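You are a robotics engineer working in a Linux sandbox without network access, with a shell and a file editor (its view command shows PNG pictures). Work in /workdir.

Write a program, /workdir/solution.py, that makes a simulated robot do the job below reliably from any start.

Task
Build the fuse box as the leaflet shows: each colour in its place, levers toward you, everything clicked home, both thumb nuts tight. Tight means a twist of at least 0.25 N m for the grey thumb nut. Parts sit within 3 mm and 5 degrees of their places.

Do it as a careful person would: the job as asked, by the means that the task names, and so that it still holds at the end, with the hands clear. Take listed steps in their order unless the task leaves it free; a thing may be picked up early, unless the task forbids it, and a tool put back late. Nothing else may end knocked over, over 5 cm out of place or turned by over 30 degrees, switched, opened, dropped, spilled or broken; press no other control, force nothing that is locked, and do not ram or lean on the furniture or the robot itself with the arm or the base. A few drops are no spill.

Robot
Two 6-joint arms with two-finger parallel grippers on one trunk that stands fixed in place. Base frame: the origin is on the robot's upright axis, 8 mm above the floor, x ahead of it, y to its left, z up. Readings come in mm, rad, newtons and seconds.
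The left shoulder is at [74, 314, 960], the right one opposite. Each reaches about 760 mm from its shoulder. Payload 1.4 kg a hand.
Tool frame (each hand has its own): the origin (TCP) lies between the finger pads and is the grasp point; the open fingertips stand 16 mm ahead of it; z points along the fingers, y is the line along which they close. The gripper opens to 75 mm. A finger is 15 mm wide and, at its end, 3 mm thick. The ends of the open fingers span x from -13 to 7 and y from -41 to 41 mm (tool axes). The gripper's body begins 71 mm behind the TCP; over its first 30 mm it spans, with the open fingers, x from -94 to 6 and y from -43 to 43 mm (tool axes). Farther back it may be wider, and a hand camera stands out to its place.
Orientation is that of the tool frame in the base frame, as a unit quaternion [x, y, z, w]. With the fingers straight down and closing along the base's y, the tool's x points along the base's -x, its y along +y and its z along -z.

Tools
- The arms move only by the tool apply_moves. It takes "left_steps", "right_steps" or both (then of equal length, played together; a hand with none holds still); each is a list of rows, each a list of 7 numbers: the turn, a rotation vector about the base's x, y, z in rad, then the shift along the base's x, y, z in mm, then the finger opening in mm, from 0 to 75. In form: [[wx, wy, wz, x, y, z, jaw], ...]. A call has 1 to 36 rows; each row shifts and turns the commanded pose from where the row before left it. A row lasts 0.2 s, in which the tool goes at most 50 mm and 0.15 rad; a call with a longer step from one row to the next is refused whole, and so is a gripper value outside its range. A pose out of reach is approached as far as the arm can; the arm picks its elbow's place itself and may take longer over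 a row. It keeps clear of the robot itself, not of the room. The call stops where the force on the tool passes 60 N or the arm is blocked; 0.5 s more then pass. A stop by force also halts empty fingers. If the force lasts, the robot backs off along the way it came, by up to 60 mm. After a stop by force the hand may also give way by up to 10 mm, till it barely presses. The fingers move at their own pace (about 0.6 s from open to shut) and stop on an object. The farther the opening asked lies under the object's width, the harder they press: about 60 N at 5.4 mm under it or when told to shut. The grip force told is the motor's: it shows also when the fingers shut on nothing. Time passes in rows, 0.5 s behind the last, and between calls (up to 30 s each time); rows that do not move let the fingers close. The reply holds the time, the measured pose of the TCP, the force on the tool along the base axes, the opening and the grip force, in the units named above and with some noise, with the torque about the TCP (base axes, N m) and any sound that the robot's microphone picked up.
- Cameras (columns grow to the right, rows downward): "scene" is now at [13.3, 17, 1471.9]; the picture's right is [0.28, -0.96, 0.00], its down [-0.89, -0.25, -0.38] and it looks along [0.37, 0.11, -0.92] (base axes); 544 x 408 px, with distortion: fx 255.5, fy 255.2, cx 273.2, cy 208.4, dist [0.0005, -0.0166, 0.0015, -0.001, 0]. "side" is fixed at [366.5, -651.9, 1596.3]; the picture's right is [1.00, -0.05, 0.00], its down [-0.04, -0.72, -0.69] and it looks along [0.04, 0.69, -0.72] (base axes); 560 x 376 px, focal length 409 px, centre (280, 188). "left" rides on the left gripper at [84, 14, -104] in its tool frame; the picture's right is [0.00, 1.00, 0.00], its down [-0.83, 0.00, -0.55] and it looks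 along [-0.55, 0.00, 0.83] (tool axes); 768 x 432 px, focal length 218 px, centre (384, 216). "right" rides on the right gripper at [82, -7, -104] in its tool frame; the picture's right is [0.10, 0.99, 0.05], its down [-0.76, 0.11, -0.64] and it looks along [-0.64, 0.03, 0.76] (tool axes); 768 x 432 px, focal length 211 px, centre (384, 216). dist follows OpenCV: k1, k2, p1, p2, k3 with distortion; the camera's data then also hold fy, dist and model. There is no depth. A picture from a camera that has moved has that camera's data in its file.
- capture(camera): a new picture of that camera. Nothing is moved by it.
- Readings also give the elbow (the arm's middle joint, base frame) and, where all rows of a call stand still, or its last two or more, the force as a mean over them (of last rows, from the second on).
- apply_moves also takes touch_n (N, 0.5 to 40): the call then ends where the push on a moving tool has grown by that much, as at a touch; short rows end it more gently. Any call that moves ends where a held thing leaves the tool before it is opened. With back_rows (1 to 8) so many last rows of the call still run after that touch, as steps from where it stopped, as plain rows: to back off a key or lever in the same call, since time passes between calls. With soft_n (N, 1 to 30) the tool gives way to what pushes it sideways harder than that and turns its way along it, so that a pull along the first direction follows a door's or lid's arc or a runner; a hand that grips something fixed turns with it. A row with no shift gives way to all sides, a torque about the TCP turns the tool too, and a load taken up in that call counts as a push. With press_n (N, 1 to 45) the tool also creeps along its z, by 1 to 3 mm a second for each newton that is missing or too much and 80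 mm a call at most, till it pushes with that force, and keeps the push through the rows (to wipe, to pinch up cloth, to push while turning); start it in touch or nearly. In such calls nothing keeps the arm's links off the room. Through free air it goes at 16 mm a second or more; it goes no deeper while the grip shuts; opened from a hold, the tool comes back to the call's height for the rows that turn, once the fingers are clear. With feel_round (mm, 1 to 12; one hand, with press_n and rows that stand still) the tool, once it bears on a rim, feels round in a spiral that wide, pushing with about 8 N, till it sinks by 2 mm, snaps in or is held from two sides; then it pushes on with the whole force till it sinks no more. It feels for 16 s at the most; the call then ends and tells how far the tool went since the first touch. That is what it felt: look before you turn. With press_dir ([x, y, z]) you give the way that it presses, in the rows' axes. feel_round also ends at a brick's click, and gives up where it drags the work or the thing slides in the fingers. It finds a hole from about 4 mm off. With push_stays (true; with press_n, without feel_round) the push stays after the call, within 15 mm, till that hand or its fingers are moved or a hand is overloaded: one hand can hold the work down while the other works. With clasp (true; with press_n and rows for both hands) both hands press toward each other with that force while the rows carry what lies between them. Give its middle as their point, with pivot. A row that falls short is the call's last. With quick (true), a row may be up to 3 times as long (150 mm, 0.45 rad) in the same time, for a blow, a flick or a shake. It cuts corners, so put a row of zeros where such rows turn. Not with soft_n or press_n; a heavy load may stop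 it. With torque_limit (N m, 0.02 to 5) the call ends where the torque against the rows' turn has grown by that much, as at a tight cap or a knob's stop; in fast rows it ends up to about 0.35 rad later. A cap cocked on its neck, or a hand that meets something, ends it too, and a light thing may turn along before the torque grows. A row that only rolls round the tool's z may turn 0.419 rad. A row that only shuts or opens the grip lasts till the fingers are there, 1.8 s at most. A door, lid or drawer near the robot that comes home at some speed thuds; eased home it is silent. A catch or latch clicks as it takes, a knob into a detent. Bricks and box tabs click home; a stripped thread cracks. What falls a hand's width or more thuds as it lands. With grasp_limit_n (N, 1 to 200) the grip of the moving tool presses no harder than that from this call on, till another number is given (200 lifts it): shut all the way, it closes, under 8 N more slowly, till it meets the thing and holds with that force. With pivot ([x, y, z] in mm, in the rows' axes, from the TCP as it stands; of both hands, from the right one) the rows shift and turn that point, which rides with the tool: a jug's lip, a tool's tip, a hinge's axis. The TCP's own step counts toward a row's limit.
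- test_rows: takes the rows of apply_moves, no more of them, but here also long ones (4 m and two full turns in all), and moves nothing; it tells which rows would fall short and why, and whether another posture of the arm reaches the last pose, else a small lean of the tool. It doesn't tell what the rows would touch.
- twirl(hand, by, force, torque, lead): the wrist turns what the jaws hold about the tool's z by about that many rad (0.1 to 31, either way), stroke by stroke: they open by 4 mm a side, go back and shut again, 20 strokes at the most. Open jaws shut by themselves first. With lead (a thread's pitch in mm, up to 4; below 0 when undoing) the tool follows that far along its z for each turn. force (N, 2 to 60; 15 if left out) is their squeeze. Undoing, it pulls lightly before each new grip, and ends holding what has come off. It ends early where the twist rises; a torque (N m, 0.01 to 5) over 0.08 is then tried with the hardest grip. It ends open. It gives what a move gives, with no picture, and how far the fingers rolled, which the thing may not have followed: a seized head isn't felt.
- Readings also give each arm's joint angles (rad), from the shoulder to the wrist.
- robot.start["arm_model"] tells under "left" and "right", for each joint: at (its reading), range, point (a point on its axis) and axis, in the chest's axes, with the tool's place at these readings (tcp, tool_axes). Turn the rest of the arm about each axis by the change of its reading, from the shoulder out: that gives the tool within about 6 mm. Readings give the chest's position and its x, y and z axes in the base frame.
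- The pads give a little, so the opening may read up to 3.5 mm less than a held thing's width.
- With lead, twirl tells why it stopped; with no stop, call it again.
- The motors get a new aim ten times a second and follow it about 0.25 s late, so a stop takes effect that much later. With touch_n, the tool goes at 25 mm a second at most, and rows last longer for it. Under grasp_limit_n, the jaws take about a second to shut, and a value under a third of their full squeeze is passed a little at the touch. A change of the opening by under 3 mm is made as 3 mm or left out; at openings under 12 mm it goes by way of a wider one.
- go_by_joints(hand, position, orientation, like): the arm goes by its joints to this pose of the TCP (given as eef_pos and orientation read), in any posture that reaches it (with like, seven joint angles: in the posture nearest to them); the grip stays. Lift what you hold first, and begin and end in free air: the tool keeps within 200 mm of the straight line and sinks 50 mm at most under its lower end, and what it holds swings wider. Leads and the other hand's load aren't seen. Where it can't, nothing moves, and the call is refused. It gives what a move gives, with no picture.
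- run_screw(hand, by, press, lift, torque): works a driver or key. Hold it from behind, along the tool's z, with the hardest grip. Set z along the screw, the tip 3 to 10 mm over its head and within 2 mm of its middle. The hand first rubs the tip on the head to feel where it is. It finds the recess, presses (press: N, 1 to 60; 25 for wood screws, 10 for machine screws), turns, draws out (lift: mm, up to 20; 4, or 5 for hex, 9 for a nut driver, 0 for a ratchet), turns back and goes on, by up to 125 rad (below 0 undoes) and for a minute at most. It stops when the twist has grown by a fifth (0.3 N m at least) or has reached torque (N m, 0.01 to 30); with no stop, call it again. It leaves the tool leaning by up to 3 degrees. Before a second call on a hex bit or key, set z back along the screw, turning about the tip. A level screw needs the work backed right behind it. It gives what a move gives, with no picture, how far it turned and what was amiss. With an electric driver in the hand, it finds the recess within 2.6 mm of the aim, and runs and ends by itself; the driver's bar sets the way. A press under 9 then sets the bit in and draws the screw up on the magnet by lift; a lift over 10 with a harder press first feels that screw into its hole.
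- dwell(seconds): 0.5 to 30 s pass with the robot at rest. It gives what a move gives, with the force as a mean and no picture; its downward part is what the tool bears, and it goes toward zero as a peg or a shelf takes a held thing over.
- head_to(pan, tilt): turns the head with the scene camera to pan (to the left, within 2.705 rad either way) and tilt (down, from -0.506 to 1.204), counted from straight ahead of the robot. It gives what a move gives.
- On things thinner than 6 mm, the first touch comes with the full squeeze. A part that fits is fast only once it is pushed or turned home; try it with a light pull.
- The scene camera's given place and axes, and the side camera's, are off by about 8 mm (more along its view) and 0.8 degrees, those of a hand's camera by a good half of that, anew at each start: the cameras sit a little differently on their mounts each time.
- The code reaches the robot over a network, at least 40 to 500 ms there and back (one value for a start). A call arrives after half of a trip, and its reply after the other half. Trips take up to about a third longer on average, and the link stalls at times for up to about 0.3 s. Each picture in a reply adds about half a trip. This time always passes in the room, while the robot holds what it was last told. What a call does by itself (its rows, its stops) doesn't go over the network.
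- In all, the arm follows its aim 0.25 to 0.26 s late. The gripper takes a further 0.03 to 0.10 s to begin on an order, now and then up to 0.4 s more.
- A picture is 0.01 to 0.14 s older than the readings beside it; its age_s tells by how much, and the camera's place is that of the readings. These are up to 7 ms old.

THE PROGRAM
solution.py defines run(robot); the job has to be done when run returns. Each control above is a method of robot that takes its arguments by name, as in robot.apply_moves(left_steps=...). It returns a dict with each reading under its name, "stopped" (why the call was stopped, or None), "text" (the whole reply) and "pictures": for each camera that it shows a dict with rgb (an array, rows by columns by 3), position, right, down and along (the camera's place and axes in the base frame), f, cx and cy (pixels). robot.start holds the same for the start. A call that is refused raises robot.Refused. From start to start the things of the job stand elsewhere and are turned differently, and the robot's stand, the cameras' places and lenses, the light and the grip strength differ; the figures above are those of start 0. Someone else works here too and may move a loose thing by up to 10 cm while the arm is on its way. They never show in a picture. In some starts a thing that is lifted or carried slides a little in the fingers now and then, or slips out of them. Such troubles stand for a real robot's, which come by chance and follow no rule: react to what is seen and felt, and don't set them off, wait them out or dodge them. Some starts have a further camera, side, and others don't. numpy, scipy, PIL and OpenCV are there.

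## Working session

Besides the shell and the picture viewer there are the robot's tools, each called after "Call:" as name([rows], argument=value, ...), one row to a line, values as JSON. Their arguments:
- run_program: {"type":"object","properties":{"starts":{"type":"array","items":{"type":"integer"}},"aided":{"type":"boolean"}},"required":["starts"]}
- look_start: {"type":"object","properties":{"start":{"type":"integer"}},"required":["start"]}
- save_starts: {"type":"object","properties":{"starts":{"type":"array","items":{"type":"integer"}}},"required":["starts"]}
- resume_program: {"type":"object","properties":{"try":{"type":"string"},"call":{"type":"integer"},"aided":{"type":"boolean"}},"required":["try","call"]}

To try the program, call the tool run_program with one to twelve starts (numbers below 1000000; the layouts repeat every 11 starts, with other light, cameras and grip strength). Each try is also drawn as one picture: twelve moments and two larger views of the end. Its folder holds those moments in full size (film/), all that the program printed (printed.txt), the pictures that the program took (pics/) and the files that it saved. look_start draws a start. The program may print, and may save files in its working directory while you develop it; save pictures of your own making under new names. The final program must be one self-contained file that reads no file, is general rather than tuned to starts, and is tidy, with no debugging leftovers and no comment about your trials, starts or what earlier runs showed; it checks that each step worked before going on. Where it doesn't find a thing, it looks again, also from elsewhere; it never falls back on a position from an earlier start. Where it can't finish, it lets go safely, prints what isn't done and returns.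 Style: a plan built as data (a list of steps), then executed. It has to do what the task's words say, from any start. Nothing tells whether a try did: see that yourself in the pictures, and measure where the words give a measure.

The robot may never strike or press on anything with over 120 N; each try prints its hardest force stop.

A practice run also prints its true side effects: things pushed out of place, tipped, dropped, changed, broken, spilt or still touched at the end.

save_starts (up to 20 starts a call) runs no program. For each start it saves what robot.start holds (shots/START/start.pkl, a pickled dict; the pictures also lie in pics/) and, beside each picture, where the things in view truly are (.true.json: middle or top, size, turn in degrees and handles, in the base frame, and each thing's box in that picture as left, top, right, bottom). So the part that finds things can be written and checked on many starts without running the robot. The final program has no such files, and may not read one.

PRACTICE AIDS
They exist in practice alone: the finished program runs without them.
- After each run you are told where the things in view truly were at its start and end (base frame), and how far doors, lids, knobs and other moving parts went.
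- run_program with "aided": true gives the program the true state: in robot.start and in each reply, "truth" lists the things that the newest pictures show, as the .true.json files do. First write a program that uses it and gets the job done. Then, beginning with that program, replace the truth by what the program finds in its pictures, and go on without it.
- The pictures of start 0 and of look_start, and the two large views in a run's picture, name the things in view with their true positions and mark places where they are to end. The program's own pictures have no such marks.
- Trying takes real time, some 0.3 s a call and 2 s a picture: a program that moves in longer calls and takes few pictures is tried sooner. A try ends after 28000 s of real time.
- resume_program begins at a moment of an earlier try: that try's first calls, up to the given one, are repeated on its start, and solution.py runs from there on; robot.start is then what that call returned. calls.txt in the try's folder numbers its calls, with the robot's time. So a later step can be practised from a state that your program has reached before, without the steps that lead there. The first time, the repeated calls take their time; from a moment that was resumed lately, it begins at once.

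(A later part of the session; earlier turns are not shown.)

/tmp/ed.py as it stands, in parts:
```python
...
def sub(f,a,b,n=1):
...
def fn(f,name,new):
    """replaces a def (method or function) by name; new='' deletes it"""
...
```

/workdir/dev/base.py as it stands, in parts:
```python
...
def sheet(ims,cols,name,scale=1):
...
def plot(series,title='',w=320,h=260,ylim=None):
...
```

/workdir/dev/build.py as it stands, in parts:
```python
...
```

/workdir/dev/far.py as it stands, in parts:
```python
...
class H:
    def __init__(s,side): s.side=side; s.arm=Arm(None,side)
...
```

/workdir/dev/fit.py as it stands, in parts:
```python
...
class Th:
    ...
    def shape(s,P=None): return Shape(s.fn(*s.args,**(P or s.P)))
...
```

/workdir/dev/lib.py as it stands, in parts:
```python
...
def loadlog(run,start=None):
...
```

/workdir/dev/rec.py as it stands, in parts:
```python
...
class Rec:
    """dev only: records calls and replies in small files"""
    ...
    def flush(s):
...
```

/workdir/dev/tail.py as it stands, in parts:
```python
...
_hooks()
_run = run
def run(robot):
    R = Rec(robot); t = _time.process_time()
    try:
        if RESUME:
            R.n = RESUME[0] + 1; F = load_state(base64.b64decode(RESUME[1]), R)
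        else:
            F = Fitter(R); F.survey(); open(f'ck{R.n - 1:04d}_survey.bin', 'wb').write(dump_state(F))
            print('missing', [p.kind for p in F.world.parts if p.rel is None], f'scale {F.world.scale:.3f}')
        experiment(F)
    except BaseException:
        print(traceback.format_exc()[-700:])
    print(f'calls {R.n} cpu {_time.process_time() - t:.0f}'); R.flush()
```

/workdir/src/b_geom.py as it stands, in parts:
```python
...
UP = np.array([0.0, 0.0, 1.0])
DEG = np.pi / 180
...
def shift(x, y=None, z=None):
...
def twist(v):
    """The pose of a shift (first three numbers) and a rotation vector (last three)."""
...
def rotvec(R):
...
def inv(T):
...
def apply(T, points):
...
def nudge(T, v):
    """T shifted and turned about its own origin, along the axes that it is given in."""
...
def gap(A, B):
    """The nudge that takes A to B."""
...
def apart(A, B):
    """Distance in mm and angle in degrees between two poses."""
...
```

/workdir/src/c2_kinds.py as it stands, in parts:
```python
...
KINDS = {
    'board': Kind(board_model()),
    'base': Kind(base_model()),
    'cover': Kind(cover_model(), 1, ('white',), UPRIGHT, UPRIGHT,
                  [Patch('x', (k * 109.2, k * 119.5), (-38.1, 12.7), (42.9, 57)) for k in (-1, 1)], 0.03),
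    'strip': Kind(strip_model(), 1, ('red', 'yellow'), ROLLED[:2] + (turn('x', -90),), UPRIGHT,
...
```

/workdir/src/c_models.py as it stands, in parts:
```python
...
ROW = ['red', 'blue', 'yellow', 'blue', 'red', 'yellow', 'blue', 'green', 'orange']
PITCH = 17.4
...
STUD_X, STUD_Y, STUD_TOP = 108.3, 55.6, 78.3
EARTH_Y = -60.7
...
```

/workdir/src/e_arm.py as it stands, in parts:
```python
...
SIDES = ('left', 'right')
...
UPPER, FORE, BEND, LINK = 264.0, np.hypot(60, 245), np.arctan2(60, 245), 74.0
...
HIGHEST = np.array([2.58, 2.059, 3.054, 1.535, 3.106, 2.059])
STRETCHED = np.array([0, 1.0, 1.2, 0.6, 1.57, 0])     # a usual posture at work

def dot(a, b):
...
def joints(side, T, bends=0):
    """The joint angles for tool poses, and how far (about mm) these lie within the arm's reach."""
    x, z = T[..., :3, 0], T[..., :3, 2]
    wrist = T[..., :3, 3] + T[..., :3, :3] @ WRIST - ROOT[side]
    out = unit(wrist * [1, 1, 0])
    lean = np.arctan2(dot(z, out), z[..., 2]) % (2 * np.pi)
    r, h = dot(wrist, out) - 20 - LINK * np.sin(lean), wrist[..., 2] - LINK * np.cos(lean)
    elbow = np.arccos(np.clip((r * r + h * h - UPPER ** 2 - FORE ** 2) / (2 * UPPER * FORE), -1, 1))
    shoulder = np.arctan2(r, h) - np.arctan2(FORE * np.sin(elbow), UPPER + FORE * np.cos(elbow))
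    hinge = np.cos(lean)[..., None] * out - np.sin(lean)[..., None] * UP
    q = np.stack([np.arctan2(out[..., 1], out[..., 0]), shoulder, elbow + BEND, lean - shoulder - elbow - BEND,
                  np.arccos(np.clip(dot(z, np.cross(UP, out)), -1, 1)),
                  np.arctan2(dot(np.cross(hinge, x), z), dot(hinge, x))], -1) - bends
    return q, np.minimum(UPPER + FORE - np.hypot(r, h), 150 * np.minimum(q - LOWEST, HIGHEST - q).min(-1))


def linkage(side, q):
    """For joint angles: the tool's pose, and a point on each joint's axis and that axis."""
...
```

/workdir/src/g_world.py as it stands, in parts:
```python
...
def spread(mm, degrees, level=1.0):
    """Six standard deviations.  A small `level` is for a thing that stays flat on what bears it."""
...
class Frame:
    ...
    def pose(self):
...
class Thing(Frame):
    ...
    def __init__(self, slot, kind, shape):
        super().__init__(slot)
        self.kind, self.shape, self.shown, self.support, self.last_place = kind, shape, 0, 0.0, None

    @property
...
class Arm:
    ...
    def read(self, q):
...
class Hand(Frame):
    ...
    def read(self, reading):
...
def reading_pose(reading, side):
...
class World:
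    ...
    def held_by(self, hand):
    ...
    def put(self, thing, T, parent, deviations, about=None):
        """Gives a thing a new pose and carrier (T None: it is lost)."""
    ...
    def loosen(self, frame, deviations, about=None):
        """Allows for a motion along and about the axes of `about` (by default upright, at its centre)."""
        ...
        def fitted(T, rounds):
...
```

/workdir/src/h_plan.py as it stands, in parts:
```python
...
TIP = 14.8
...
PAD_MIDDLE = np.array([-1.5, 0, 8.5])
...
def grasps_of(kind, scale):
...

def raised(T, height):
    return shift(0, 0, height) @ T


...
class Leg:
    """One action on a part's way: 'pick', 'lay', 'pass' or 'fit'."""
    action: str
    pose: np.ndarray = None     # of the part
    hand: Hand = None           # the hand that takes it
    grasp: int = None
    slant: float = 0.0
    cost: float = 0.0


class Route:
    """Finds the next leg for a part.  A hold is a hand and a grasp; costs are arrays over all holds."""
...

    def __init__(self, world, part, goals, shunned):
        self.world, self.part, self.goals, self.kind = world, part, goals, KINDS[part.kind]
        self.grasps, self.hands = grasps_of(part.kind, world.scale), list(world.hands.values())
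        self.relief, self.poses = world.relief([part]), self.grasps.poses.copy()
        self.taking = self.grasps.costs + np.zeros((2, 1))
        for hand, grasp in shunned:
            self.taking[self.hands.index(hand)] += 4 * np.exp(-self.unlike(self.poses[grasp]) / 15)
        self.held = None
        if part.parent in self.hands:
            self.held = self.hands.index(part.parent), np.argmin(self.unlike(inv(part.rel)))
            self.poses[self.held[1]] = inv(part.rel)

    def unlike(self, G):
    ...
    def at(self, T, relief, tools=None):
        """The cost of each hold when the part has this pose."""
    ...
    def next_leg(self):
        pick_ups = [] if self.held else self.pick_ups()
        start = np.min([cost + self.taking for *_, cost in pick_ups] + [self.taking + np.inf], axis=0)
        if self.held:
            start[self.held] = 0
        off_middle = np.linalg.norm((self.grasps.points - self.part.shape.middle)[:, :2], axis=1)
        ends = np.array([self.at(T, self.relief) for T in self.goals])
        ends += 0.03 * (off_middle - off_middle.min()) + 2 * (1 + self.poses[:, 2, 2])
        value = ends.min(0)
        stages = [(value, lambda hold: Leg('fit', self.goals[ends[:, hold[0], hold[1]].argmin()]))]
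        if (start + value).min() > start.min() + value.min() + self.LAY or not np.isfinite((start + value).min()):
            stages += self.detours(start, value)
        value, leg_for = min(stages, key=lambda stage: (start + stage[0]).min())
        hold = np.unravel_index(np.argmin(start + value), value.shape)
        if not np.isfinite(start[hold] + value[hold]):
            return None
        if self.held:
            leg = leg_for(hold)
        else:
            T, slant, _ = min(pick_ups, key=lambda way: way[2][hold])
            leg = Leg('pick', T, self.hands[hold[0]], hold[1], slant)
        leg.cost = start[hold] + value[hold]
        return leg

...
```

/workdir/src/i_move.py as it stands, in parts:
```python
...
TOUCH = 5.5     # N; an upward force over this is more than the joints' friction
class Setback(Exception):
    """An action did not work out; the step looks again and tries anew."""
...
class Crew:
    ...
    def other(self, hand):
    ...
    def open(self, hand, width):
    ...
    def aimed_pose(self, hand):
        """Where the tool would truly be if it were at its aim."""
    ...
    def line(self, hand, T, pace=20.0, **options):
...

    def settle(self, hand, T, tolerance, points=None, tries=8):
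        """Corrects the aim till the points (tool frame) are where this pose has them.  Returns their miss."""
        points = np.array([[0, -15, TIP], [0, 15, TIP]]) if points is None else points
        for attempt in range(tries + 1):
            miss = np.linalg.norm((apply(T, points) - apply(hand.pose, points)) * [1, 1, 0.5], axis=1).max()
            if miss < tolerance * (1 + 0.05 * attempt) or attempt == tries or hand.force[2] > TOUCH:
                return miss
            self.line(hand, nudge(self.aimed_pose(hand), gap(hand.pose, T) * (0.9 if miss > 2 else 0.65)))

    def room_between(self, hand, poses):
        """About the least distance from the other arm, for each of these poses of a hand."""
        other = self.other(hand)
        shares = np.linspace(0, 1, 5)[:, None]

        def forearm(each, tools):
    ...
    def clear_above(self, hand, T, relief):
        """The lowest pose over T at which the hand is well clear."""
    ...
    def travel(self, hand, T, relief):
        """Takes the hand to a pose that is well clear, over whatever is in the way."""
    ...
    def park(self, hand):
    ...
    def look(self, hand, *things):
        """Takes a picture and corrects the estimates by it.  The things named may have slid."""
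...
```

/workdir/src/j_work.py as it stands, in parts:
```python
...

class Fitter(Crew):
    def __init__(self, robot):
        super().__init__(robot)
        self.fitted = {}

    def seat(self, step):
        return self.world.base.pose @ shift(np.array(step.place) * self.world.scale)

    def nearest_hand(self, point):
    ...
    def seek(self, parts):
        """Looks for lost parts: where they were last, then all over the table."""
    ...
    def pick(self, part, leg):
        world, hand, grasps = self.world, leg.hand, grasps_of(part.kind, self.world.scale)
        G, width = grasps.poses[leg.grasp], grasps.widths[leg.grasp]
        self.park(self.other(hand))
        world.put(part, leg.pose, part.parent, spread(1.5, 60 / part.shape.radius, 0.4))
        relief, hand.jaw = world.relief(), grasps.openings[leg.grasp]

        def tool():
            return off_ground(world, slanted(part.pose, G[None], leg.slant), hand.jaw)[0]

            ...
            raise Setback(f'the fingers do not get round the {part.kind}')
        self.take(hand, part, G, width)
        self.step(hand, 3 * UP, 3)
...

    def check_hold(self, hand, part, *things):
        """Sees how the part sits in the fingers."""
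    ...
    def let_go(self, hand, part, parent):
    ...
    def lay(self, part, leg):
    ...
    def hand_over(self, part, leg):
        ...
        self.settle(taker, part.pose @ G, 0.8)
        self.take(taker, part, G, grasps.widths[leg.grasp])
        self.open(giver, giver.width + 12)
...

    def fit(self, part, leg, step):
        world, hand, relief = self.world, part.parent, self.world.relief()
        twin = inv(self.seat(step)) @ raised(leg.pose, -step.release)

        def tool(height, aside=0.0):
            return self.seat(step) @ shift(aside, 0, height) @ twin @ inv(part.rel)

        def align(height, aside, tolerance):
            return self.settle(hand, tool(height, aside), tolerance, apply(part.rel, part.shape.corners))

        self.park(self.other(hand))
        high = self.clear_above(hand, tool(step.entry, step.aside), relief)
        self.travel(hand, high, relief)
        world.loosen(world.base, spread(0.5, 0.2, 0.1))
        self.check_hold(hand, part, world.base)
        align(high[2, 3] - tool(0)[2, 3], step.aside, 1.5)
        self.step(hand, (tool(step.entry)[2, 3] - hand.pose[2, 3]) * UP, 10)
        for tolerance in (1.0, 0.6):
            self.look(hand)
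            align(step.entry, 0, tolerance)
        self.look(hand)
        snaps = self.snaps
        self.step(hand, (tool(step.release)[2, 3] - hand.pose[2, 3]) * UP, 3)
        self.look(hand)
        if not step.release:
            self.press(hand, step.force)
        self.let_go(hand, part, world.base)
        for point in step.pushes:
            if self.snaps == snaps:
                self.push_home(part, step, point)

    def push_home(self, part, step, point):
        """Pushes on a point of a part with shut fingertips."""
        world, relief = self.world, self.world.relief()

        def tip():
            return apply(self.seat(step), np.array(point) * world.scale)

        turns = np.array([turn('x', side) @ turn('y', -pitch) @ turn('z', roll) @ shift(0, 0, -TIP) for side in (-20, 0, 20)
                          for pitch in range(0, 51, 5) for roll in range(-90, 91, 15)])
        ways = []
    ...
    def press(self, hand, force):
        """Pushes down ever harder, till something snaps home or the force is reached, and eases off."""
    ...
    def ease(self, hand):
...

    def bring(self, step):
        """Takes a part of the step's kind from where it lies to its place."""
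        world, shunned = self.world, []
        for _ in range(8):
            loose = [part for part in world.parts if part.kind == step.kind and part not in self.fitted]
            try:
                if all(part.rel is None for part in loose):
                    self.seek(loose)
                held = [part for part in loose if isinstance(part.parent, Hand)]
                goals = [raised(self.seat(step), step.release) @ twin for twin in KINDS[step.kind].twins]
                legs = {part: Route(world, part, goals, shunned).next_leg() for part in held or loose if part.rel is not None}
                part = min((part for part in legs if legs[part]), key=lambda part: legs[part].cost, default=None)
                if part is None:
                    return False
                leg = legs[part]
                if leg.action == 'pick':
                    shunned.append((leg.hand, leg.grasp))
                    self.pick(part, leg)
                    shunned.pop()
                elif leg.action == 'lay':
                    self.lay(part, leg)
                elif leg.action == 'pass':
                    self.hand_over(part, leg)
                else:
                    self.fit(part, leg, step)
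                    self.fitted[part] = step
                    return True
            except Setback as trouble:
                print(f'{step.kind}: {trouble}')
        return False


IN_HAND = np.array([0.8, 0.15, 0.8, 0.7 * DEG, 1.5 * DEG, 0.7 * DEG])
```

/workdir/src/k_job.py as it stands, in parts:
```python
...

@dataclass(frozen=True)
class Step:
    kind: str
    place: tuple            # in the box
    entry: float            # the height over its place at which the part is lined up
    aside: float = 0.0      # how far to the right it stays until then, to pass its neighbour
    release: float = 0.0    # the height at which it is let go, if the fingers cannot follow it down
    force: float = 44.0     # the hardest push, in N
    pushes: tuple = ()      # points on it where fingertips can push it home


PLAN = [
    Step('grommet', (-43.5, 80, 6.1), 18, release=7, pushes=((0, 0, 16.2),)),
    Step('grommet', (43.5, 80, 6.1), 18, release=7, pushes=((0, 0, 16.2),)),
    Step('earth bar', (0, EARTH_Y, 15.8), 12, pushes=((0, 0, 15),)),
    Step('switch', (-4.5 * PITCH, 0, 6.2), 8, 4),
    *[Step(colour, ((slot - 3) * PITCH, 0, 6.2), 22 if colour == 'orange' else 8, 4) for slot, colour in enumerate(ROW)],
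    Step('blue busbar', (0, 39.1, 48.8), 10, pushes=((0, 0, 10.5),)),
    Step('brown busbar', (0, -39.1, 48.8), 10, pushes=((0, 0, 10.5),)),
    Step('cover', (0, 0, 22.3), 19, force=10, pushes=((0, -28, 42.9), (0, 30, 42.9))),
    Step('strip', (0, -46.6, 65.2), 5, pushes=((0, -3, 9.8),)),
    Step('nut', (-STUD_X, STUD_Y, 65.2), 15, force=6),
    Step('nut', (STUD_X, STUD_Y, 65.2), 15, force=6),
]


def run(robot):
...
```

View /workdir/v/a.png

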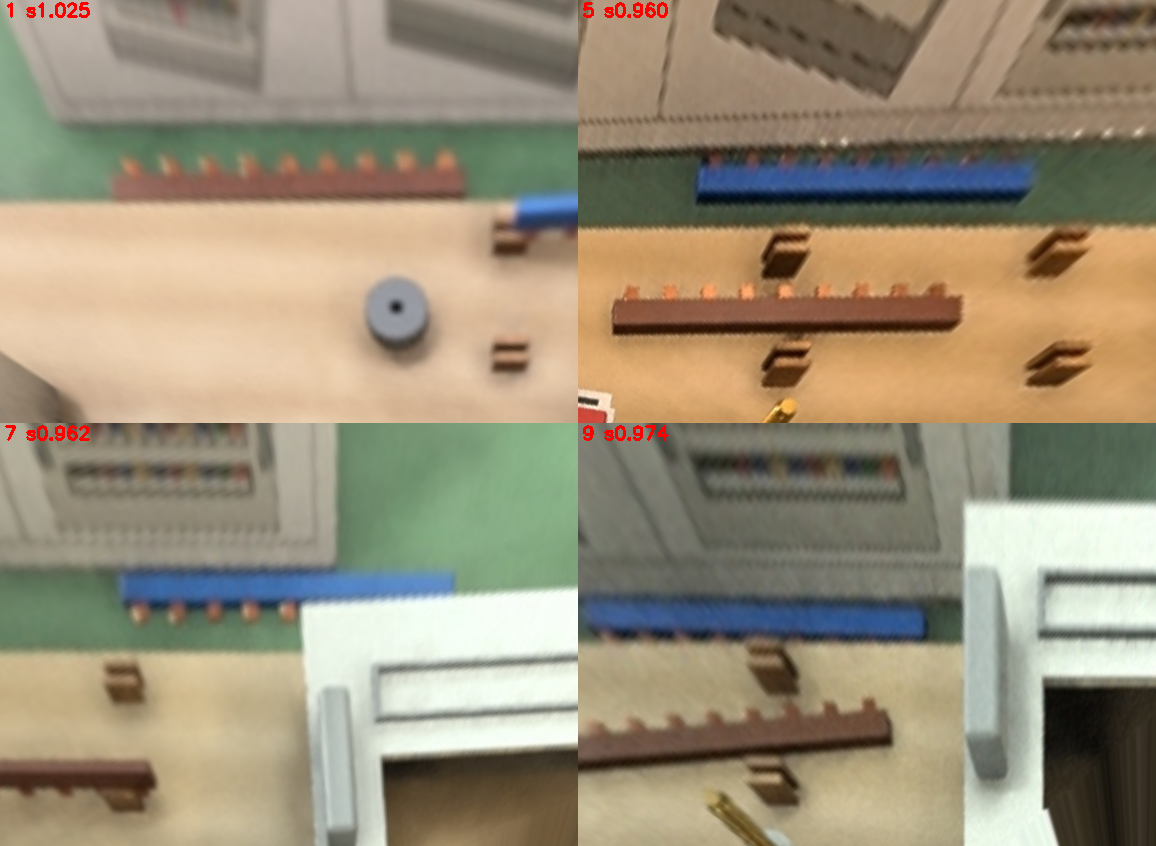

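```bash
cd /workdir && cat > dev/comp.py <<'EOF'
exec(open('/workdir/dev/lib.py').read())
def series(run,st):
    L=loadlog(run,st); r0=L[0]['r']; aim={h:reading_pose(r0,h) for h in SIDES}; out={h:[] for h in SIDES}
    for e in L[1:]:
        if e['name']!='apply_moves': continue
        r=e['r']
        for h in SIDES:
            rows=e['kw'].get(h+'_steps')
            if not rows: continue
            for row in rows: aim[h]=nudge(aim[h],np.roll(np.array(row[:6]),3))
            if r['stopped'] or 'out of reach' in r['text']: aim[h]=reading_pose(r,h); out[h].append(None); continue
            T=reading_pose(r,h); q,m=joints(h,T); qa=joints(h,aim[h])[0]; _,P,A=linkage(h,q)
            F=np.array(r.get(h+'_mean force',r[h+'_wrist_force'])); M=np.array(r[h+'_ft_torque'])
            tau=dot(A,np.cross(T[:3,3]-P,F)/1000+M)
            out[h].append(dict(n=e['n'],q=q,qa=qa,tau=tau,F=F,M=M,m=m,d=gap(T,aim[h]),T=T,aim=aim[h],A=A,P=P))
    return out
if __name__=='__main__':
  S=[[] for _ in range(6)]
  for run,st in ((11,4),(11,9)):
    o=series(run,st)
    for h in SIDES:
        X=[];Y=[]
        for a,b in zip(o[h],o[h][1:]):
            if a and b and min(a['m'],b['m'])>12 and np.linalg.norm(a['q']-b['q'])<.3: X.append(b['tau']-a['tau']); Y.append(np.degrees((b['q']-b['qa'])-(a['q']-a['qa'])))
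        X=np.array(X);Y=np.array(Y)
        print(run,st,h,len(X),'slope',(X*Y).sum(0)/(X*X).sum(0),'inv',(Y*Y).sum(0)/(X*Y).sum(0))
        for j in range(6): S[j].append((X[:,j],Y[:,j]))
  sheet([plot(S[j],f'J{j+1}') for j in range(6)],3,'a')
EOF
OMP_NUM_THREADS=1 python3 dev/comp.py; ./q "
L=loadlog(11,4); calls(L,270,288,None); print(L[280]['r']['text'])"
```

```text
11 4 left 161 slope [ 0.007  0.095  0.001  0.027  0.361 -0.019] inv [  7.32    0.349  66.692   5.744   7.863 -24.195]
11 4 right 133 slope [ 0.053  0.119 -0.019  0.033  0.666 -0.028] inv [  0.641   0.295  -2.937   5.032   4.56  -26.884]
11 9 left 256 slope [ 0.026  0.117 -0.004  0.091  0.356 -0.094] inv [ 1.451  0.214 -8.643  3.04   5.638 -7.745]
11 9 right 49 slope [ 0.042  0.089 -0.02   0.124 -0.042 -0.079] inv [  1.191   0.437  -3.368   2.749 -50.743 -16.248]
270 l 16 [113.7, -305.4, 24.7]  -> [509.3, 73.8, 849.2] F [2, 0, 1] w 41.4 
271 cap l  | red [-47.6, -1.4, 31.4] [0.4, 0.4, -0.0] 209 0.33 base 0.52
272 l 2 [1.6, 0.3, -1.1]  -> [511.2, 73.5, 848.4] F [-4, 2, -1] w 41.4 
273 l 3 [0.0, -0.0, -16.5]  -> [512.2, 74.6, 832.1] F [0, -1, 0] w 41.4 
274 cap l  | red [-48.4, 1.5, 14.2] [0.5, 0.4, 0.1] 209 0.31 base 0.54
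275 l 2 [-1.3, 2.9, -0.1]  -> [511.1, 77.1, 829.3] F [-2, 1, 0] w 41.4 
276 l 2 [-0.2, 0.4, 1.7]  -> [510.6, 76.8, 830.7] F [1, 0, -2] w 41.4 
277 l 2 [0.2, 0.6, 0.8]  -> [511.0, 77.3, 833.5] F [4, -1, 0] w 41.4 
278 cap l  | red [-51.3, 0.6, 15.1] [0.1, 0.1, 0.4] 209 0.33 base 0.51
279 l 2 [-0.3, 0.1, -0.6]  -> [510.4, 77.4, 831.9] F [0, -1, -1] w 41.4 
280 cap l  | red [-51.4, -0.7, 13.7] [-0.1, -0.1, -0.1] 208 0.32 base 0.53
281 l 4 [0.0, -0.0, -7.6]  -> [510.5, 78.5, 825.7] F [0, -1, 0] w 41.4 
282 cap l  | red [-51.9, -0.0, 8.0] [0.1, 0.1, -0.1] 206 0.36 base 0.52
283 l 4 [0.0, -0.0, -4.0]  -> [510.7, 78.1, 824.4] F [-2, 0, 6] w 41.4 
284 l 4 [0.0, -0.0, -4.0]  -> [510.2, 78.2, 823.1] F [3, -2, 10] w 41.4 heard: snap
285 l 3 [-0.0, 0.0, 5.6]  -> [510.4, 77.7, 823.8] F [-10, 4, 1] w 41.4 
286 l 2 [0.0, 0.0, 0.0]  -> [510.7, 78.2, 821.8] F [-7, 3, 1] w 50.4 
287 l 4 [-0.0, 0.0, 27.0]  -> [510.4, 78.8, 846.4] F [0, -1, -1] w 50.4 
288 cap l  base 0.54
taken
```

View /workdir/v/a.png

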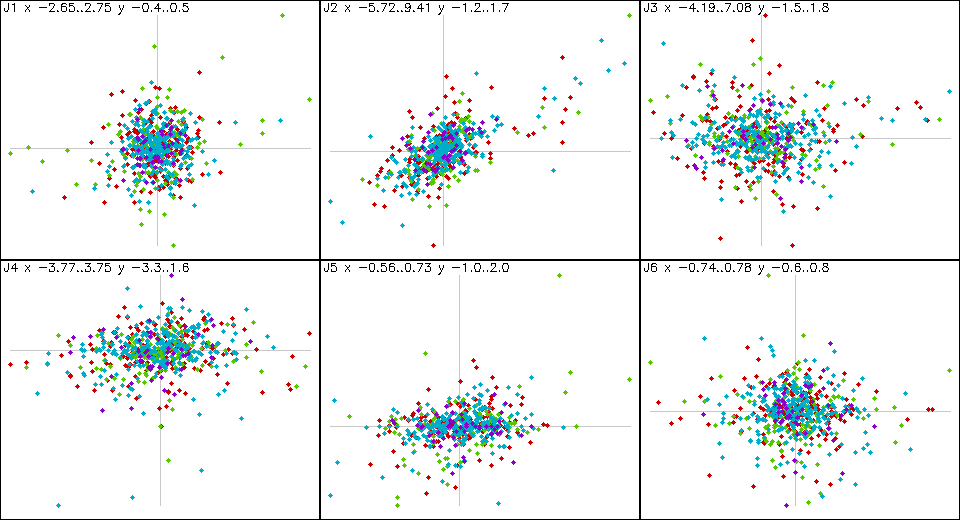

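```bash
cd /workdir && ./q "
for st in (4,9):
    L=loadlog(11,st); last={}
    for e in L:
        tr=[t for t in e['r'].get('truth',[]) if 'breaker' in t['name'] or 'earth' in t['name'] or 'grommet' in t['name']]
        if e['name']=='capture' and 'things' in e and len(tr)>=4: E=e; T=tr
    B=inv(E['things'][1][1]); print(st,E['n'],E['scale'])
    for t in T: print('  ',t['name'],t['centre'],t['yaw'],t['tilt'],apply(B,t['centre']).round(1),t['size'] if 'size' in t else '')
print(T[0])
"
```

```text
4 578 0.983936229316208
   cable grommet [361.0, -211.0, 753.0] -172.0 0 [ 218.  -174.1   -4.8] [34.0, 11.0, 17.0]
   cable grommet [574.0, 89.0, 767.0] -83.0 90 [-57.9  69.3   9.8] [34.0, 11.0, 17.0]
   green earth bar [454.0, 29.0, 780.0] 98.0 0 [-10.9 -56.4  22.4] [105.0, 11.0, 15.0]
   twenty amp breaker [536.0, 301.0, 788.0] 72.0 0 [-272.7   53.8   30.5] [17.0, 86.0, 69.0]
   sixteen amp breaker [436.0, 229.0, 788.0] -65.0 0 [-211.7  -53.2   30.3] [17.0, 86.0, 68.0]
   ten amp breaker [538.0, 208.0, 787.0] -85.0 0 [-180.    46.    29.6] [17.0, 86.0, 68.0]
   sixteen amp breaker [509.0, 71.0, 797.0] -82.0 0 [-46.9   2.7  39.6] [17.0, 86.0, 68.0]
   twenty amp breaker [507.0, 88.0, 798.0] -82.0 0 [-64.    2.5  40.5] [17.0, 86.0, 69.0]
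   ten amp breaker [511.0, 54.0, 797.0] -82.0 0 [-29.7   2.8  39.6] [17.0, 86.0, 68.0]
   sixteen amp breaker [557.0, 243.0, 788.0] 88.0 0 [-212.8   68.6   30.6] [17.0, 86.0, 68.0]
   two amp breaker [508.0, 347.0, 787.0] -92.0 0 [-321.4   30.8   29.4] [17.0, 86.0, 67.0]
9 528 0.9715084303818328
   cable grommet [587.0, 185.0, 746.0] 11.0 90 [ 50.9 104.    2.7] [34.0, 11.0, 16.0]
   cable grommet [547.0, 267.0, 756.0] 99.0 0 [-37.2  80.2  12.5] [34.0, 11.0, 16.0]
   green earth bar [420.0, 201.0, 767.0] 101.0 0 [  3.6 -57.   23.1] [103.0, 11.0, 15.0]
   twenty amp breaker [469.0, 262.0, 784.0] -79.0 0 [-47.    2.5  40.2] [16.0, 85.0, 69.0]
   sixteen amp breaker [472.0, 245.0, 784.0] -79.0 0 [-29.8   2.3  40.3] [16.0, 85.0, 68.0]
   ten amp breaker [475.0, 228.0, 783.0] -80.0 0 [-12.5   2.   39.3] [16.0, 85.0, 67.0]
   sixteen amp breaker [495.0, 383.0, 775.0] -56.0 0 [-160.9   50.9   31.2] [16.0, 85.0, 68.0]
   twenty amp breaker [372.0, 482.0, 775.0] -81.0 0 [-281.4  -51.2   30.6] [16.0, 85.0, 69.0]
   ten amp breaker [392.0, 423.0, 774.0] 78.0 0 [-219.7  -42.7   29.8] [16.0, 85.0, 67.0]
   sixteen amp breaker [366.0, 512.0, 775.0] -82.0 0 [-312.   -51.4   30.6] [16.0, 85.0, 68.0]
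   two amp breaker [359.0, 571.0, 774.0] 113.0 0 [-371.2  -47.2   29.5] [16.0, 85.0, 66.0]
{'name': 'cable grommet', 'centre': [587.0, 185.0, 746.0], 'size': [34.0, 11.0, 16.0], 'yaw': 11.0, 'tilt': 90, 'foot_top_z': [741.0, 752.0]}
```

```bash
cd /workdir && cat > /tmp/e.py <<'EOF'
exec(open('/workdir/dev/ed.py').read())
sub('e_arm',"STRETCHED = np","RESERVE = 10.0      # of the reach stays unused, because a straight arm strays from its readings\nSTRETCHED = np")
sub('e_arm',"np.minimum(UPPER + FORE - np.hypot(r, h),","np.minimum(UPPER + FORE - RESERVE - np.hypot(r, h),")
sub('h_plan',"""    slant: float = 0.0
    cost: float = 0.0
""","""    slant: float = 0.0
    cost: float = 0.0
    then: 'Leg' = None          # what follows if the part comes to sit in the fingers as meant
""")
sub('h_plan',"""            self.held = self.hands.index(part.parent), np.argmin(self.unlike(inv(part.rel)))
            self.poses[self.held[1]] = inv(part.rel)
""","""            self.held = self.hands.index(part.parent), part.grasp
            if not sits_well(world, part):
                self.poses[part.grasp] = inv(part.rel)
""")
sub('h_plan',"""def raised(T""","""def sits_well(world, part):
    \"\"\"Whether a part sits in the fingers about as its grasp has it.\"\"\"
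    pads = shift(PAD_MIDDLE)
    distance, angle = apart(inv(part.rel) @ pads, grasps_of(part.kind, world.scale).poses[part.grasp] @ pads)
    return distance < 4 and angle < 7


def raised(T""")
sub('h_plan',"leg = Leg('pick', T, self.hands[hold[0]], hold[1], slant)","leg = Leg('pick', T, self.hands[hold[0]], hold[1], slant, then=leg_for(hold))")
sub('g_world',"""        self.kind, self.shape, self.shown, self.support, self.last_place = kind, shape, 0, 0.0, None
""","""        self.kind, self.shape, self.shown, self.support = kind, shape, 0, 0.0
        self.last_place = self.grasp = None
""")
fn('i_move','settle','''
    def settle(self, hand, T, tolerance, points=None, tries=8):
        """Corrects the aim till the points (tool frame) are where this pose has them.  Returns their miss."""
        points = np.array([[0, -15, TIP], [0, 15, TIP]]) if points is None else points
        for attempt in range(tries + 1):
            miss = np.linalg.norm((apply(T, points) - apply(hand.pose, points)) * [1, 1, 0.5], axis=1).max()
            if miss < tolerance * (1 + 0.05 * attempt) or attempt == tries or self.held_up(hand):
                return miss
            self.line(hand, nudge(self.aimed_pose(hand), gap(hand.pose, T) * (0.9 if miss > 2 else 0.65)))

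    def held_up(self, hand):
        """Whether something keeps the hand from its aim."""
        return hand.force[2] > TOUCH or np.linalg.norm(gap(hand.pose, self.aimed_pose(hand))[:2]) > 4
''')
fn('j_work','take','''
    def take(self, hand, part, grasp):
        """Shuts the fingers on a part and makes it the hand's.  The pads centre it and square it up."""
        world, grasps = self.world, grasps_of(part.kind, self.world.scale)
        G, width = grasps.poses[grasp], grasps.widths[grasp]
        self.open(hand, 0)
        if not width - 4.5 < hand.width < width + 5 or hand.width < 0.8:
            missed = f'the fingers shut to {hand.width:.1f} mm, not {width:.1f} mm'
            self.open(hand, width + 9)
            raise Setback(missed)
        off = gap(shift(PAD_MIDDLE), inv(hand.pose) @ part.pose @ G @ shift(PAD_MIDDLE)) * [1, 0, 1, 0, 1, 0]
        pads = hand.pose @ shift(PAD_MIDDLE)
        world.put(part, pads @ twist(off) @ shift(-PAD_MIDDLE) @ inv(G), hand, IN_HAND, pads)
        part.grasp = grasp
''')
sub('j_work',"        G, width = grasps.poses[leg.grasp], grasps.widths[leg.grasp]\n        self.park","        G = grasps.poses[leg.grasp]\n        self.park")
sub('j_work',"self.take(hand, part, G, width)","self.take(hand, part, leg.grasp)")
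sub('j_work',"self.take(taker, part, G, grasps.widths[leg.grasp])","self.take(taker, part, leg.grasp)")
fn('j_work','fit','''
    def fit(self, part, leg, step):
        """Lowers a held part into its place, a little to another side each time that it does not go in."""
        world, hand, relief, snaps = self.world, part.parent, self.world.relief(), self.snaps

        def tool(height, x=0.0, y=0.0):
            return self.seat(step) @ shift(x, y, height) @ leg.pose @ inv(part.rel)

        def align(T, tolerance):
            self.settle(hand, T, tolerance, apply(part.rel, part.shape.corners))

        self.park(self.other(hand))
        high = self.clear_above(hand, tool(step.entry, step.aside), relief)
        self.travel(hand, high, relief)
        world.loosen(world.base, spread(0.5, 0.2, 0.1))
        self.check_hold(hand, part, world.base)
        align(tool(high[2, 3] - tool(0)[2, 3], step.aside), 1.5)
        self.step(hand, (tool(step.entry)[2, 3] - hand.pose[2, 3]) * UP, 10)
        for x, y in DITHER:
            for tolerance in (1.0, 0.6):
                self.look(hand)
                align(tool(step.entry, x + step.aside / 10, y), tolerance)
            self.look(hand)
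            self.lower(hand, tool(step.release)[2, 3])
            self.look(hand)
            if step.snaps:
                self.press(hand, HARD_PUSH)
            if self.snaps > snaps if step.snaps else hand.pose[2, 3] < tool(step.release + 3)[2, 3]:
                self.ease(hand)
                return self.let_go(hand, part, world.base)
            self.step(hand, (tool(step.entry + 1)[2, 3] - self.aimed_pose(hand)[2, 3]) * UP, 6)
            world.loosen(world.base, spread(1, 0.4, 0.1))
            self.check_hold(hand, part, world.base)
        raise Setback(f'the {part.kind} does not go into its place')

    def lower(self, hand, level):
        """Goes down in short steps till the tool is at a level, or touches something."""
        for _ in range(12):
            if hand.force[2] < TOUCH and hand.pose[2, 3] > level + 0.7:
                self.step(hand, max(level - hand.pose[2, 3], -4) * UP, 2, rest=2)
''')
sub('j_work',"self.press(hand, step.force)\n        self.step(hand, 25","self.press(hand, HARD_PUSH)\n        self.step(hand, 25")
fn('j_work','bring','''
    def bring(self, step):
        """Takes a part of the step's kind from where it lies to its place."""
        world, shunned, part, leg = self.world, [], None, None
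        for _ in range(10):
            try:
                if leg and leg.then and sits_well(world, part):
                    leg = leg.then
                else:
                    part, leg = self.choose(step, shunned)
                if leg is None:
                    return False
                if leg.action == 'pick':
                    shunned.append((leg.hand, leg.grasp))
                    self.pick(part, leg)
                elif leg.action == 'lay':
                    self.lay(part, leg)
                elif leg.action == 'pass':
                    self.hand_over(part, leg)
                else:
                    self.fit(part, leg, step)
                    self.fitted[part] = step
                    return True
            except Setback as trouble:
                print(f'{step.kind}: {trouble}')
                if 'does not go' in str(trouble): return False
                leg = None
        return False

    def choose(self, step, shunned):
        """The part that is easiest to bring, and its next leg."""
        loose = [part for part in self.world.parts if part.kind == step.kind and part not in self.fitted]
        if all(part.rel is None for part in loose):
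            self.seek(loose)
        held = [part for part in loose if isinstance(part.parent, Hand)]
        goal = raised(self.seat(step), step.release)
        ways = [(part, Route(self.world, part, goal, shunned).next_leg()) for part in held or loose if part.rel is not None]
        return min((way for way in ways if way[1]), key=lambda way: way[1].cost, default=(None, None))
''')
sub('j_work',"""

IN_HAND = np.array([0.8, 0.15, 0.8, 0.7 * DEG, 1.5 * DEG, 0.7 * DEG])
""","")
sub('j_work',"class Fitter(Crew):","""IN_HAND = np.array([0.8, 0.15, 0.8, 0.7 * DEG, 1.5 * DEG, 0.7 * DEG])    # how a part may shift when it is gripped
HARD_PUSH = 44.0    # N
DITHER = [(0, 0), (0, 0), (1, 0), (-1, 0), (0, 1), (0, -1), (1.7, 1), (-1.7, -1), (1.7, -1), (-1.7, 1)]


class Fitter(Crew):""")
sub('h_plan',"""    def __init__(self, world, part, goals, shunned):
        self.world, self.part, self.goals, self.kind = world, part, goals, KINDS[part.kind]""","""    def __init__(self, world, part, goal, shunned):
        self.world, self.part, self.goal, self.kind = world, part, goal, KINDS[part.kind]""")
sub('h_plan',"[self.at(T, self.relief) for T in self.goals]","[self.at(self.goal @ twin, self.relief) for twin in self.kind.twins]")
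sub('h_plan',"Leg('fit', self.goals[","Leg('fit', self.kind.twins[")
sub('h_plan',"    pose: np.ndarray = None     # of the part","    pose: np.ndarray = None     # of the part; for 'fit' it is counted from the part's place")
s=open('/workdir/src/k_job.py').read()
a=s.index('@dataclass'); b=s.index('def run')
s=s[:a]+'''@dataclass(frozen=True)
class Step:
    kind: str
    place: tuple            # in the box
    entry: float            # the height over its place at which the part is lined up
    aside: float = 0.0      # how far to the right it stays until then, to pass its neighbour
    release: float = 0.0    # the height at which it is let go, if the fingers cannot follow it down
    snaps: bool = True      # whether it clicks home


PLAN = [
    Step('grommet', (-43.5, 80, 5), 20, release=8, snaps=False),
    Step('grommet', (43.5, 80, 5), 20, release=8, snaps=False),
    Step('earth bar', (0, EARTH_Y, 15.8), 12),
    Step('switch', (-4.5 * PITCH, 0, 6.2), 8, 4),
    *[Step(colour, ((slot - 3) * PITCH, 0, 6.2), 22 if colour == 'orange' else 8, 4) for slot, colour in enumerate(ROW)],
    Step('blue busbar', (0, 39.1, 46), 8),
    Step('brown busbar', (0, -39.1, 46), 8),
    Step('cover', (0, 0, 22.3), 19, snaps=False),
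    Step('strip', (0, -46.6, 65.2), 5),
    Step('nut', (-STUD_X, STUD_Y, 65.2), 16, release=7, snaps=False),
    Step('nut', (STUD_X, STUD_Y, 65.2), 16, release=7, snaps=False),
]


'''+s[b:]
open('/workdir/src/k_job.py','w').write(s)
EOF
python3 /tmp/e.py
cat > dev/trace.py <<'EOF'

import time as _time
_TR = [None]
def log(*a):
    if _TR[0] is None: print(*a, flush=True)
    else: _TR[0].write(' '.join(map(str, a)) + '\n'); _TR[0].flush()
def _kit(W,T): return inv(W.base.pose)@T
def _fmt(T): return f"{T[:3,3].round(1).tolist()} {np.degrees(rotvec(T)).round(1).tolist()}".replace(', ',',')
def _trace():
    def wrap(name):
        f=getattr(Fitter,name)
        def g(self,part,leg,*a):
            W=self.world; s=f"[{getattr(self.robot,'n',0)}] {part.kind} {name} c{leg.cost:.1f}"
            if leg.hand and leg.grasp is not None:
                G=grasps_of(part.kind,W.scale).poses[leg.grasp]; s+=f" {leg.hand.side[0]} at{(G@[*PAD_MIDDLE,1])[:3].round().astype(int).tolist()} y{'xyz'[abs(G[:3,1]).argmax()]} z{G[:3,2].round(1).tolist()} sl{leg.slant} lean{np.degrees(np.arccos(-(leg.pose@G)[2,2])):.0f}"
            if name in('lay','drag'): s+=f" {leg.pose[:2,3].round().tolist()}"
            log(s.replace(', ',',')); r=f(self,part,leg,*a)
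            if name=='fit' and part.rel is not None:
                D=min((inv(self.seat(a[0]))@part.pose@t for t in KINDS[part.kind].twins),key=lambda D:apart(D,np.eye(4))[1]); log('   off',_fmt(D),f'sup {part.support:.2f} base',_fmt(W.base.rel))
            return r
        setattr(Fitter,name,g)
    for n in ('pick','lay','hand_over','fit','drag'):
        if hasattr(Fitter,n): wrap(n)
_trace()
EOF
python3 - <<'EOF'
p='/workdir/dev/tail.py'; s=open(p).read()
s=s.replace("    R = Rec(robot); t = _time.process_time()\n","    R = Rec(robot); t = _time.process_time(); _TR[0] = open('trace.txt', 'w'); _R[0] = R\n")
s=s.replace("_run = run\n","_run = run\nimport builtins\n_R = [None]\ndef print(*a, **k):\n    log(f'[{_R[0].n}] !!', *a)\ndef say(*a):\n    log('##', *a); builtins.print(*a)\n")
s=s.replace("print('missing'","log('missing'").replace("print(traceback","say(traceback").replace("print(f'calls","say(f'calls")
open(p,'w').write(s)
EOF
cat > exp/all.py <<'EOF'
def experiment(F):
    for step in PLAN:
        if step in F.fitted.values(): continue
        if not F.bring(step): say('failed', step.kind, F.robot.n)
        if any(F.world.held_by(h) for h in F.hands): break
EOF
python3 dev/build.py all
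```

```text
109685
```

Call:
run_program(starts=[2,6,8], aided=true)

```text
start 2: the program ran to its end; ended at 904 s after 624 calls; force stops 0; side effects: fb way4 is still touched; picture: runs/013_start2/film.png
truly, at the start (base frame, mm): cable grommet middle [475.0, -156.0, 755.0], turned -104.0 degrees; cable grommet middle [452.0, -276.0, 755.0], turned -90.0 degrees; brown comb busbar middle [594.0, 171.0, 761.0], turned -77.0 degrees; blue comb busbar middle [534.0, 405.0, 749.0], turned 107.0 degrees; fuse box cover middle [613.0, -104.0, 776.0], turned 99.0 degrees; green earth bar middle [428.0, -102.0, 754.0], turned 94.0 degrees; residual current switch middle [506.0, 566.0, 764.0], turned 114.0 degrees; twenty amp breaker middle [455.0, 365.0, 782.0], turned -41.0 degrees; sixteen amp breaker middle [426.0, 493.0, 782.0], turned 113.0 degrees; ten amp breaker middle [472.0, 324.0, 781.0], turned -38.0 degrees; sixteen amp breaker middle [324.0, 453.0, 782.0], turned 103.0 degrees; twenty amp breaker middle [314.0, 485.0, 782.0], turned -72.0 degrees; ten amp breaker middle [363.0, 296.0, 781.0], turned -59.0 degrees; sixteen amp breaker middle [448.0, 423.0, 782.0], turned 117.0 degrees; two amp breaker middle [362.0, 364.0, 781.0], turned 92.0 degrees; night rate contactor middle [335.0, 405.0, 780.0], turned 102.0 degrees
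truly, at the end (base frame, mm): cable grommet middle [548.0, 126.0, 763.0], turned -79.0 degrees; cable grommet middle [531.0, 214.0, 763.0], turned -79.0 degrees; brown comb busbar middle [594.0, 173.0, 761.0], turned -77.0 degrees; blue comb busbar middle [534.0, 407.0, 749.0], turned 107.0 degrees; fuse box cover middle [613.0, -102.0, 776.0], turned 99.0 degrees; green earth bar middle [399.0, 141.0, 774.0], turned 101.0 degrees; residual current switch middle [444.0, 232.0, 793.0], turned -78.0 degrees; twenty amp breaker middle [455.0, 367.0, 782.0], turned -41.0 degrees; sixteen amp breaker middle [426.0, 495.0, 782.0], turned 112.0 degrees; ten amp breaker middle [472.0, 326.0, 781.0], turned -38.0 degrees; sixteen amp breaker middle [454.0, 188.0, 803.0], turned -78.0 degrees; twenty amp breaker middle [449.0, 206.0, 792.0], turned -78.0 degrees; ten amp breaker middle [363.0, 298.0, 781.0], turned -59.0 degrees; sixteen amp breaker middle [448.0, 425.0, 782.0], turned 117.0 degrees; two amp breaker middle [362.0, 366.0, 781.0], turned 92.0 degrees; night rate contactor middle [335.0, 407.0, 780.0], turned 102.0 degrees
failed blue 625
calls 625 cpu 75

start 6: the program ran to its end; ended at 950 s after 619 calls; force stops 0; side effects: fb way1 is still touched; picture: runs/013_start6/film.png
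truly, at the start (base frame, mm): cable grommet middle [470.0, -217.0, 750.0], turned 25.0 degrees; cable grommet middle [501.0, -328.0, 750.0], turned -145.0 degrees; brown comb busbar middle [641.0, 88.0, 754.0], turned 93.0 degrees; blue comb busbar middle [682.0, 110.0, 756.0], turned -79.0 degrees; fuse box cover middle [665.0, -181.0, 771.0], turned 99.0 degrees; green earth bar middle [465.0, -131.0, 749.0], turned -58.0 degrees; residual current switch middle [601.0, 426.0, 759.0], turned -17.0 degrees; twenty amp breaker middle [366.0, 446.0, 778.0], turned 104.0 degrees; sixteen amp breaker middle [418.0, 238.0, 777.0], turned -115.0 degrees; ten amp breaker middle [522.0, 362.0, 777.0], turned 82.0 degrees; sixteen amp breaker middle [515.0, 255.0, 777.0], turned 110.0 degrees; twenty amp breaker middle [464.0, 405.0, 778.0], turned -82.0 degrees; ten amp breaker middle [512.0, 315.0, 777.0], turned 101.0 degrees; sixteen amp breaker middle [412.0, 290.0, 777.0], turned -87.0 degrees; two amp breaker middle [387.0, 333.0, 776.0], turned 120.0 degrees; night rate contactor middle [345.0, 373.0, 750.0], turned -173.0 degrees
truly, at the end (base frame, mm): cable grommet middle [588.0, 117.0, 758.0], turned 94.0 degrees; cable grommet middle [594.0, 28.0, 758.0], turned -86.0 degrees; brown comb busbar middle [642.0, 90.0, 754.0], turned 93.0 degrees; blue comb busbar middle [683.0, 111.0, 756.0], turned -79.0 degrees; fuse box cover middle [665.0, -180.0, 771.0], turned 99.0 degrees; green earth bar middle [446.0, 63.0, 769.0], turned 94.0 degrees; residual current switch middle [503.0, 147.0, 788.0], turned -86.0 degrees; twenty amp breaker middle [503.0, 119.0, 793.0], turned -85.0 degrees; sixteen amp breaker middle [419.0, 240.0, 777.0], turned -115.0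 degrees; ten amp breaker middle [523.0, 363.0, 777.0], turned 82.0 degrees; sixteen amp breaker middle [516.0, 257.0, 777.0], turned 110.0 degrees; twenty amp breaker middle [466.0, 407.0, 778.0], turned -82.0 degrees; ten amp breaker middle [513.0, 316.0, 777.0], turned 101.0 degrees; sixteen amp breaker middle [413.0, 292.0, 777.0], turned -87.0 degrees; two amp breaker middle [388.0, 335.0, 776.0], turned 120.0 degrees; night rate contactor middle [346.0, 375.0, 750.0], turned -172.0 degrees
failed red 620
calls 620 cpu 84

start 8: the program ran to its end; ended at 636 s after 378 calls; force stops 0; side effects: fb earth is still touched; picture: runs/013_start8/film.png
truly, at the start (base frame, mm): cable grommet middle [409.0, -84.0, 762.0], turned -88.0 degrees; cable grommet middle [382.0, -140.0, 759.0], turned 176.0 degrees; brown comb busbar middle [595.0, 280.0, 763.0], turned -97.0 degrees; blue comb busbar middle [644.0, 245.0, 768.0], turned -84.0 degrees; fuse box cover middle [601.0, -93.0, 783.0], turned -86.0 degrees; green earth bar middle [397.0, 6.0, 759.0], turned -89.0 degrees; residual current switch middle [462.0, 648.0, 771.0], turned 119.0 degrees; twenty amp breaker middle [514.0, 451.0, 789.0], turned -73.0 degrees; sixteen amp breaker middle [388.0, 408.0, 789.0], turned -92.0 degrees; ten amp breaker middle [360.0, 593.0, 788.0], turned -102.0 degrees; sixteen amp breaker middle [385.0, 495.0, 789.0], turned -100.0 degrees; twenty amp breaker middle [486.0, 503.0, 789.0], turned -84.0 degrees; ten amp breaker middle [376.0, 447.0, 788.0], turned 96.0 degrees; sixteen amp breaker middle [365.0, 544.0, 789.0], turned -80.0 degrees; two amp breaker middle [518.0, 398.0, 788.0], turned 109.0 degrees; night rate contactor middle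 [499.0, 556.0, 787.0], turned -89.0 degrees
truly, at the end (base frame, mm): cable grommet middle [537.0, 279.0, 770.0], turned -84.0 degrees; cable grommet middle [547.0, 191.0, 770.0], turned 96.0 degrees; brown comb busbar middle [595.0, 281.0, 763.0], turned -97.0 degrees; blue comb busbar middle [645.0, 245.0, 768.0], turned -84.0 degrees; fuse box cover middle [601.0, -93.0, 783.0], turned -86.0 degrees; green earth bar middle [401.0, 218.0, 799.0], turned 97.0 degrees; residual current switch middle [463.0, 648.0, 771.0], turned 122.0 degrees; twenty amp breaker middle [514.0, 452.0, 789.0], turned -73.0 degrees; sixteen amp breaker middle [389.0, 408.0, 789.0], turned -92.0 degrees; ten amp breaker middle [360.0, 594.0, 788.0], turned -102.0 degrees; sixteen amp breaker middle [385.0, 496.0, 789.0], turned -100.0 degrees; twenty amp breaker middle [487.0, 504.0, 789.0], turned -84.0 degrees; ten amp breaker middle [377.0, 447.0, 788.0], turned 96.0 degrees; sixteen amp breaker middle [366.0, 545.0, 789.0], turned -80.0 degrees; two amp breaker middle [518.0, 398.0, 788.0], turned 109.0 degrees; night rate contactor middle [500.0, 556.0, 787.0], turned -89.0 degrees
failed earth bar 379
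calls 379 cpu 63
```

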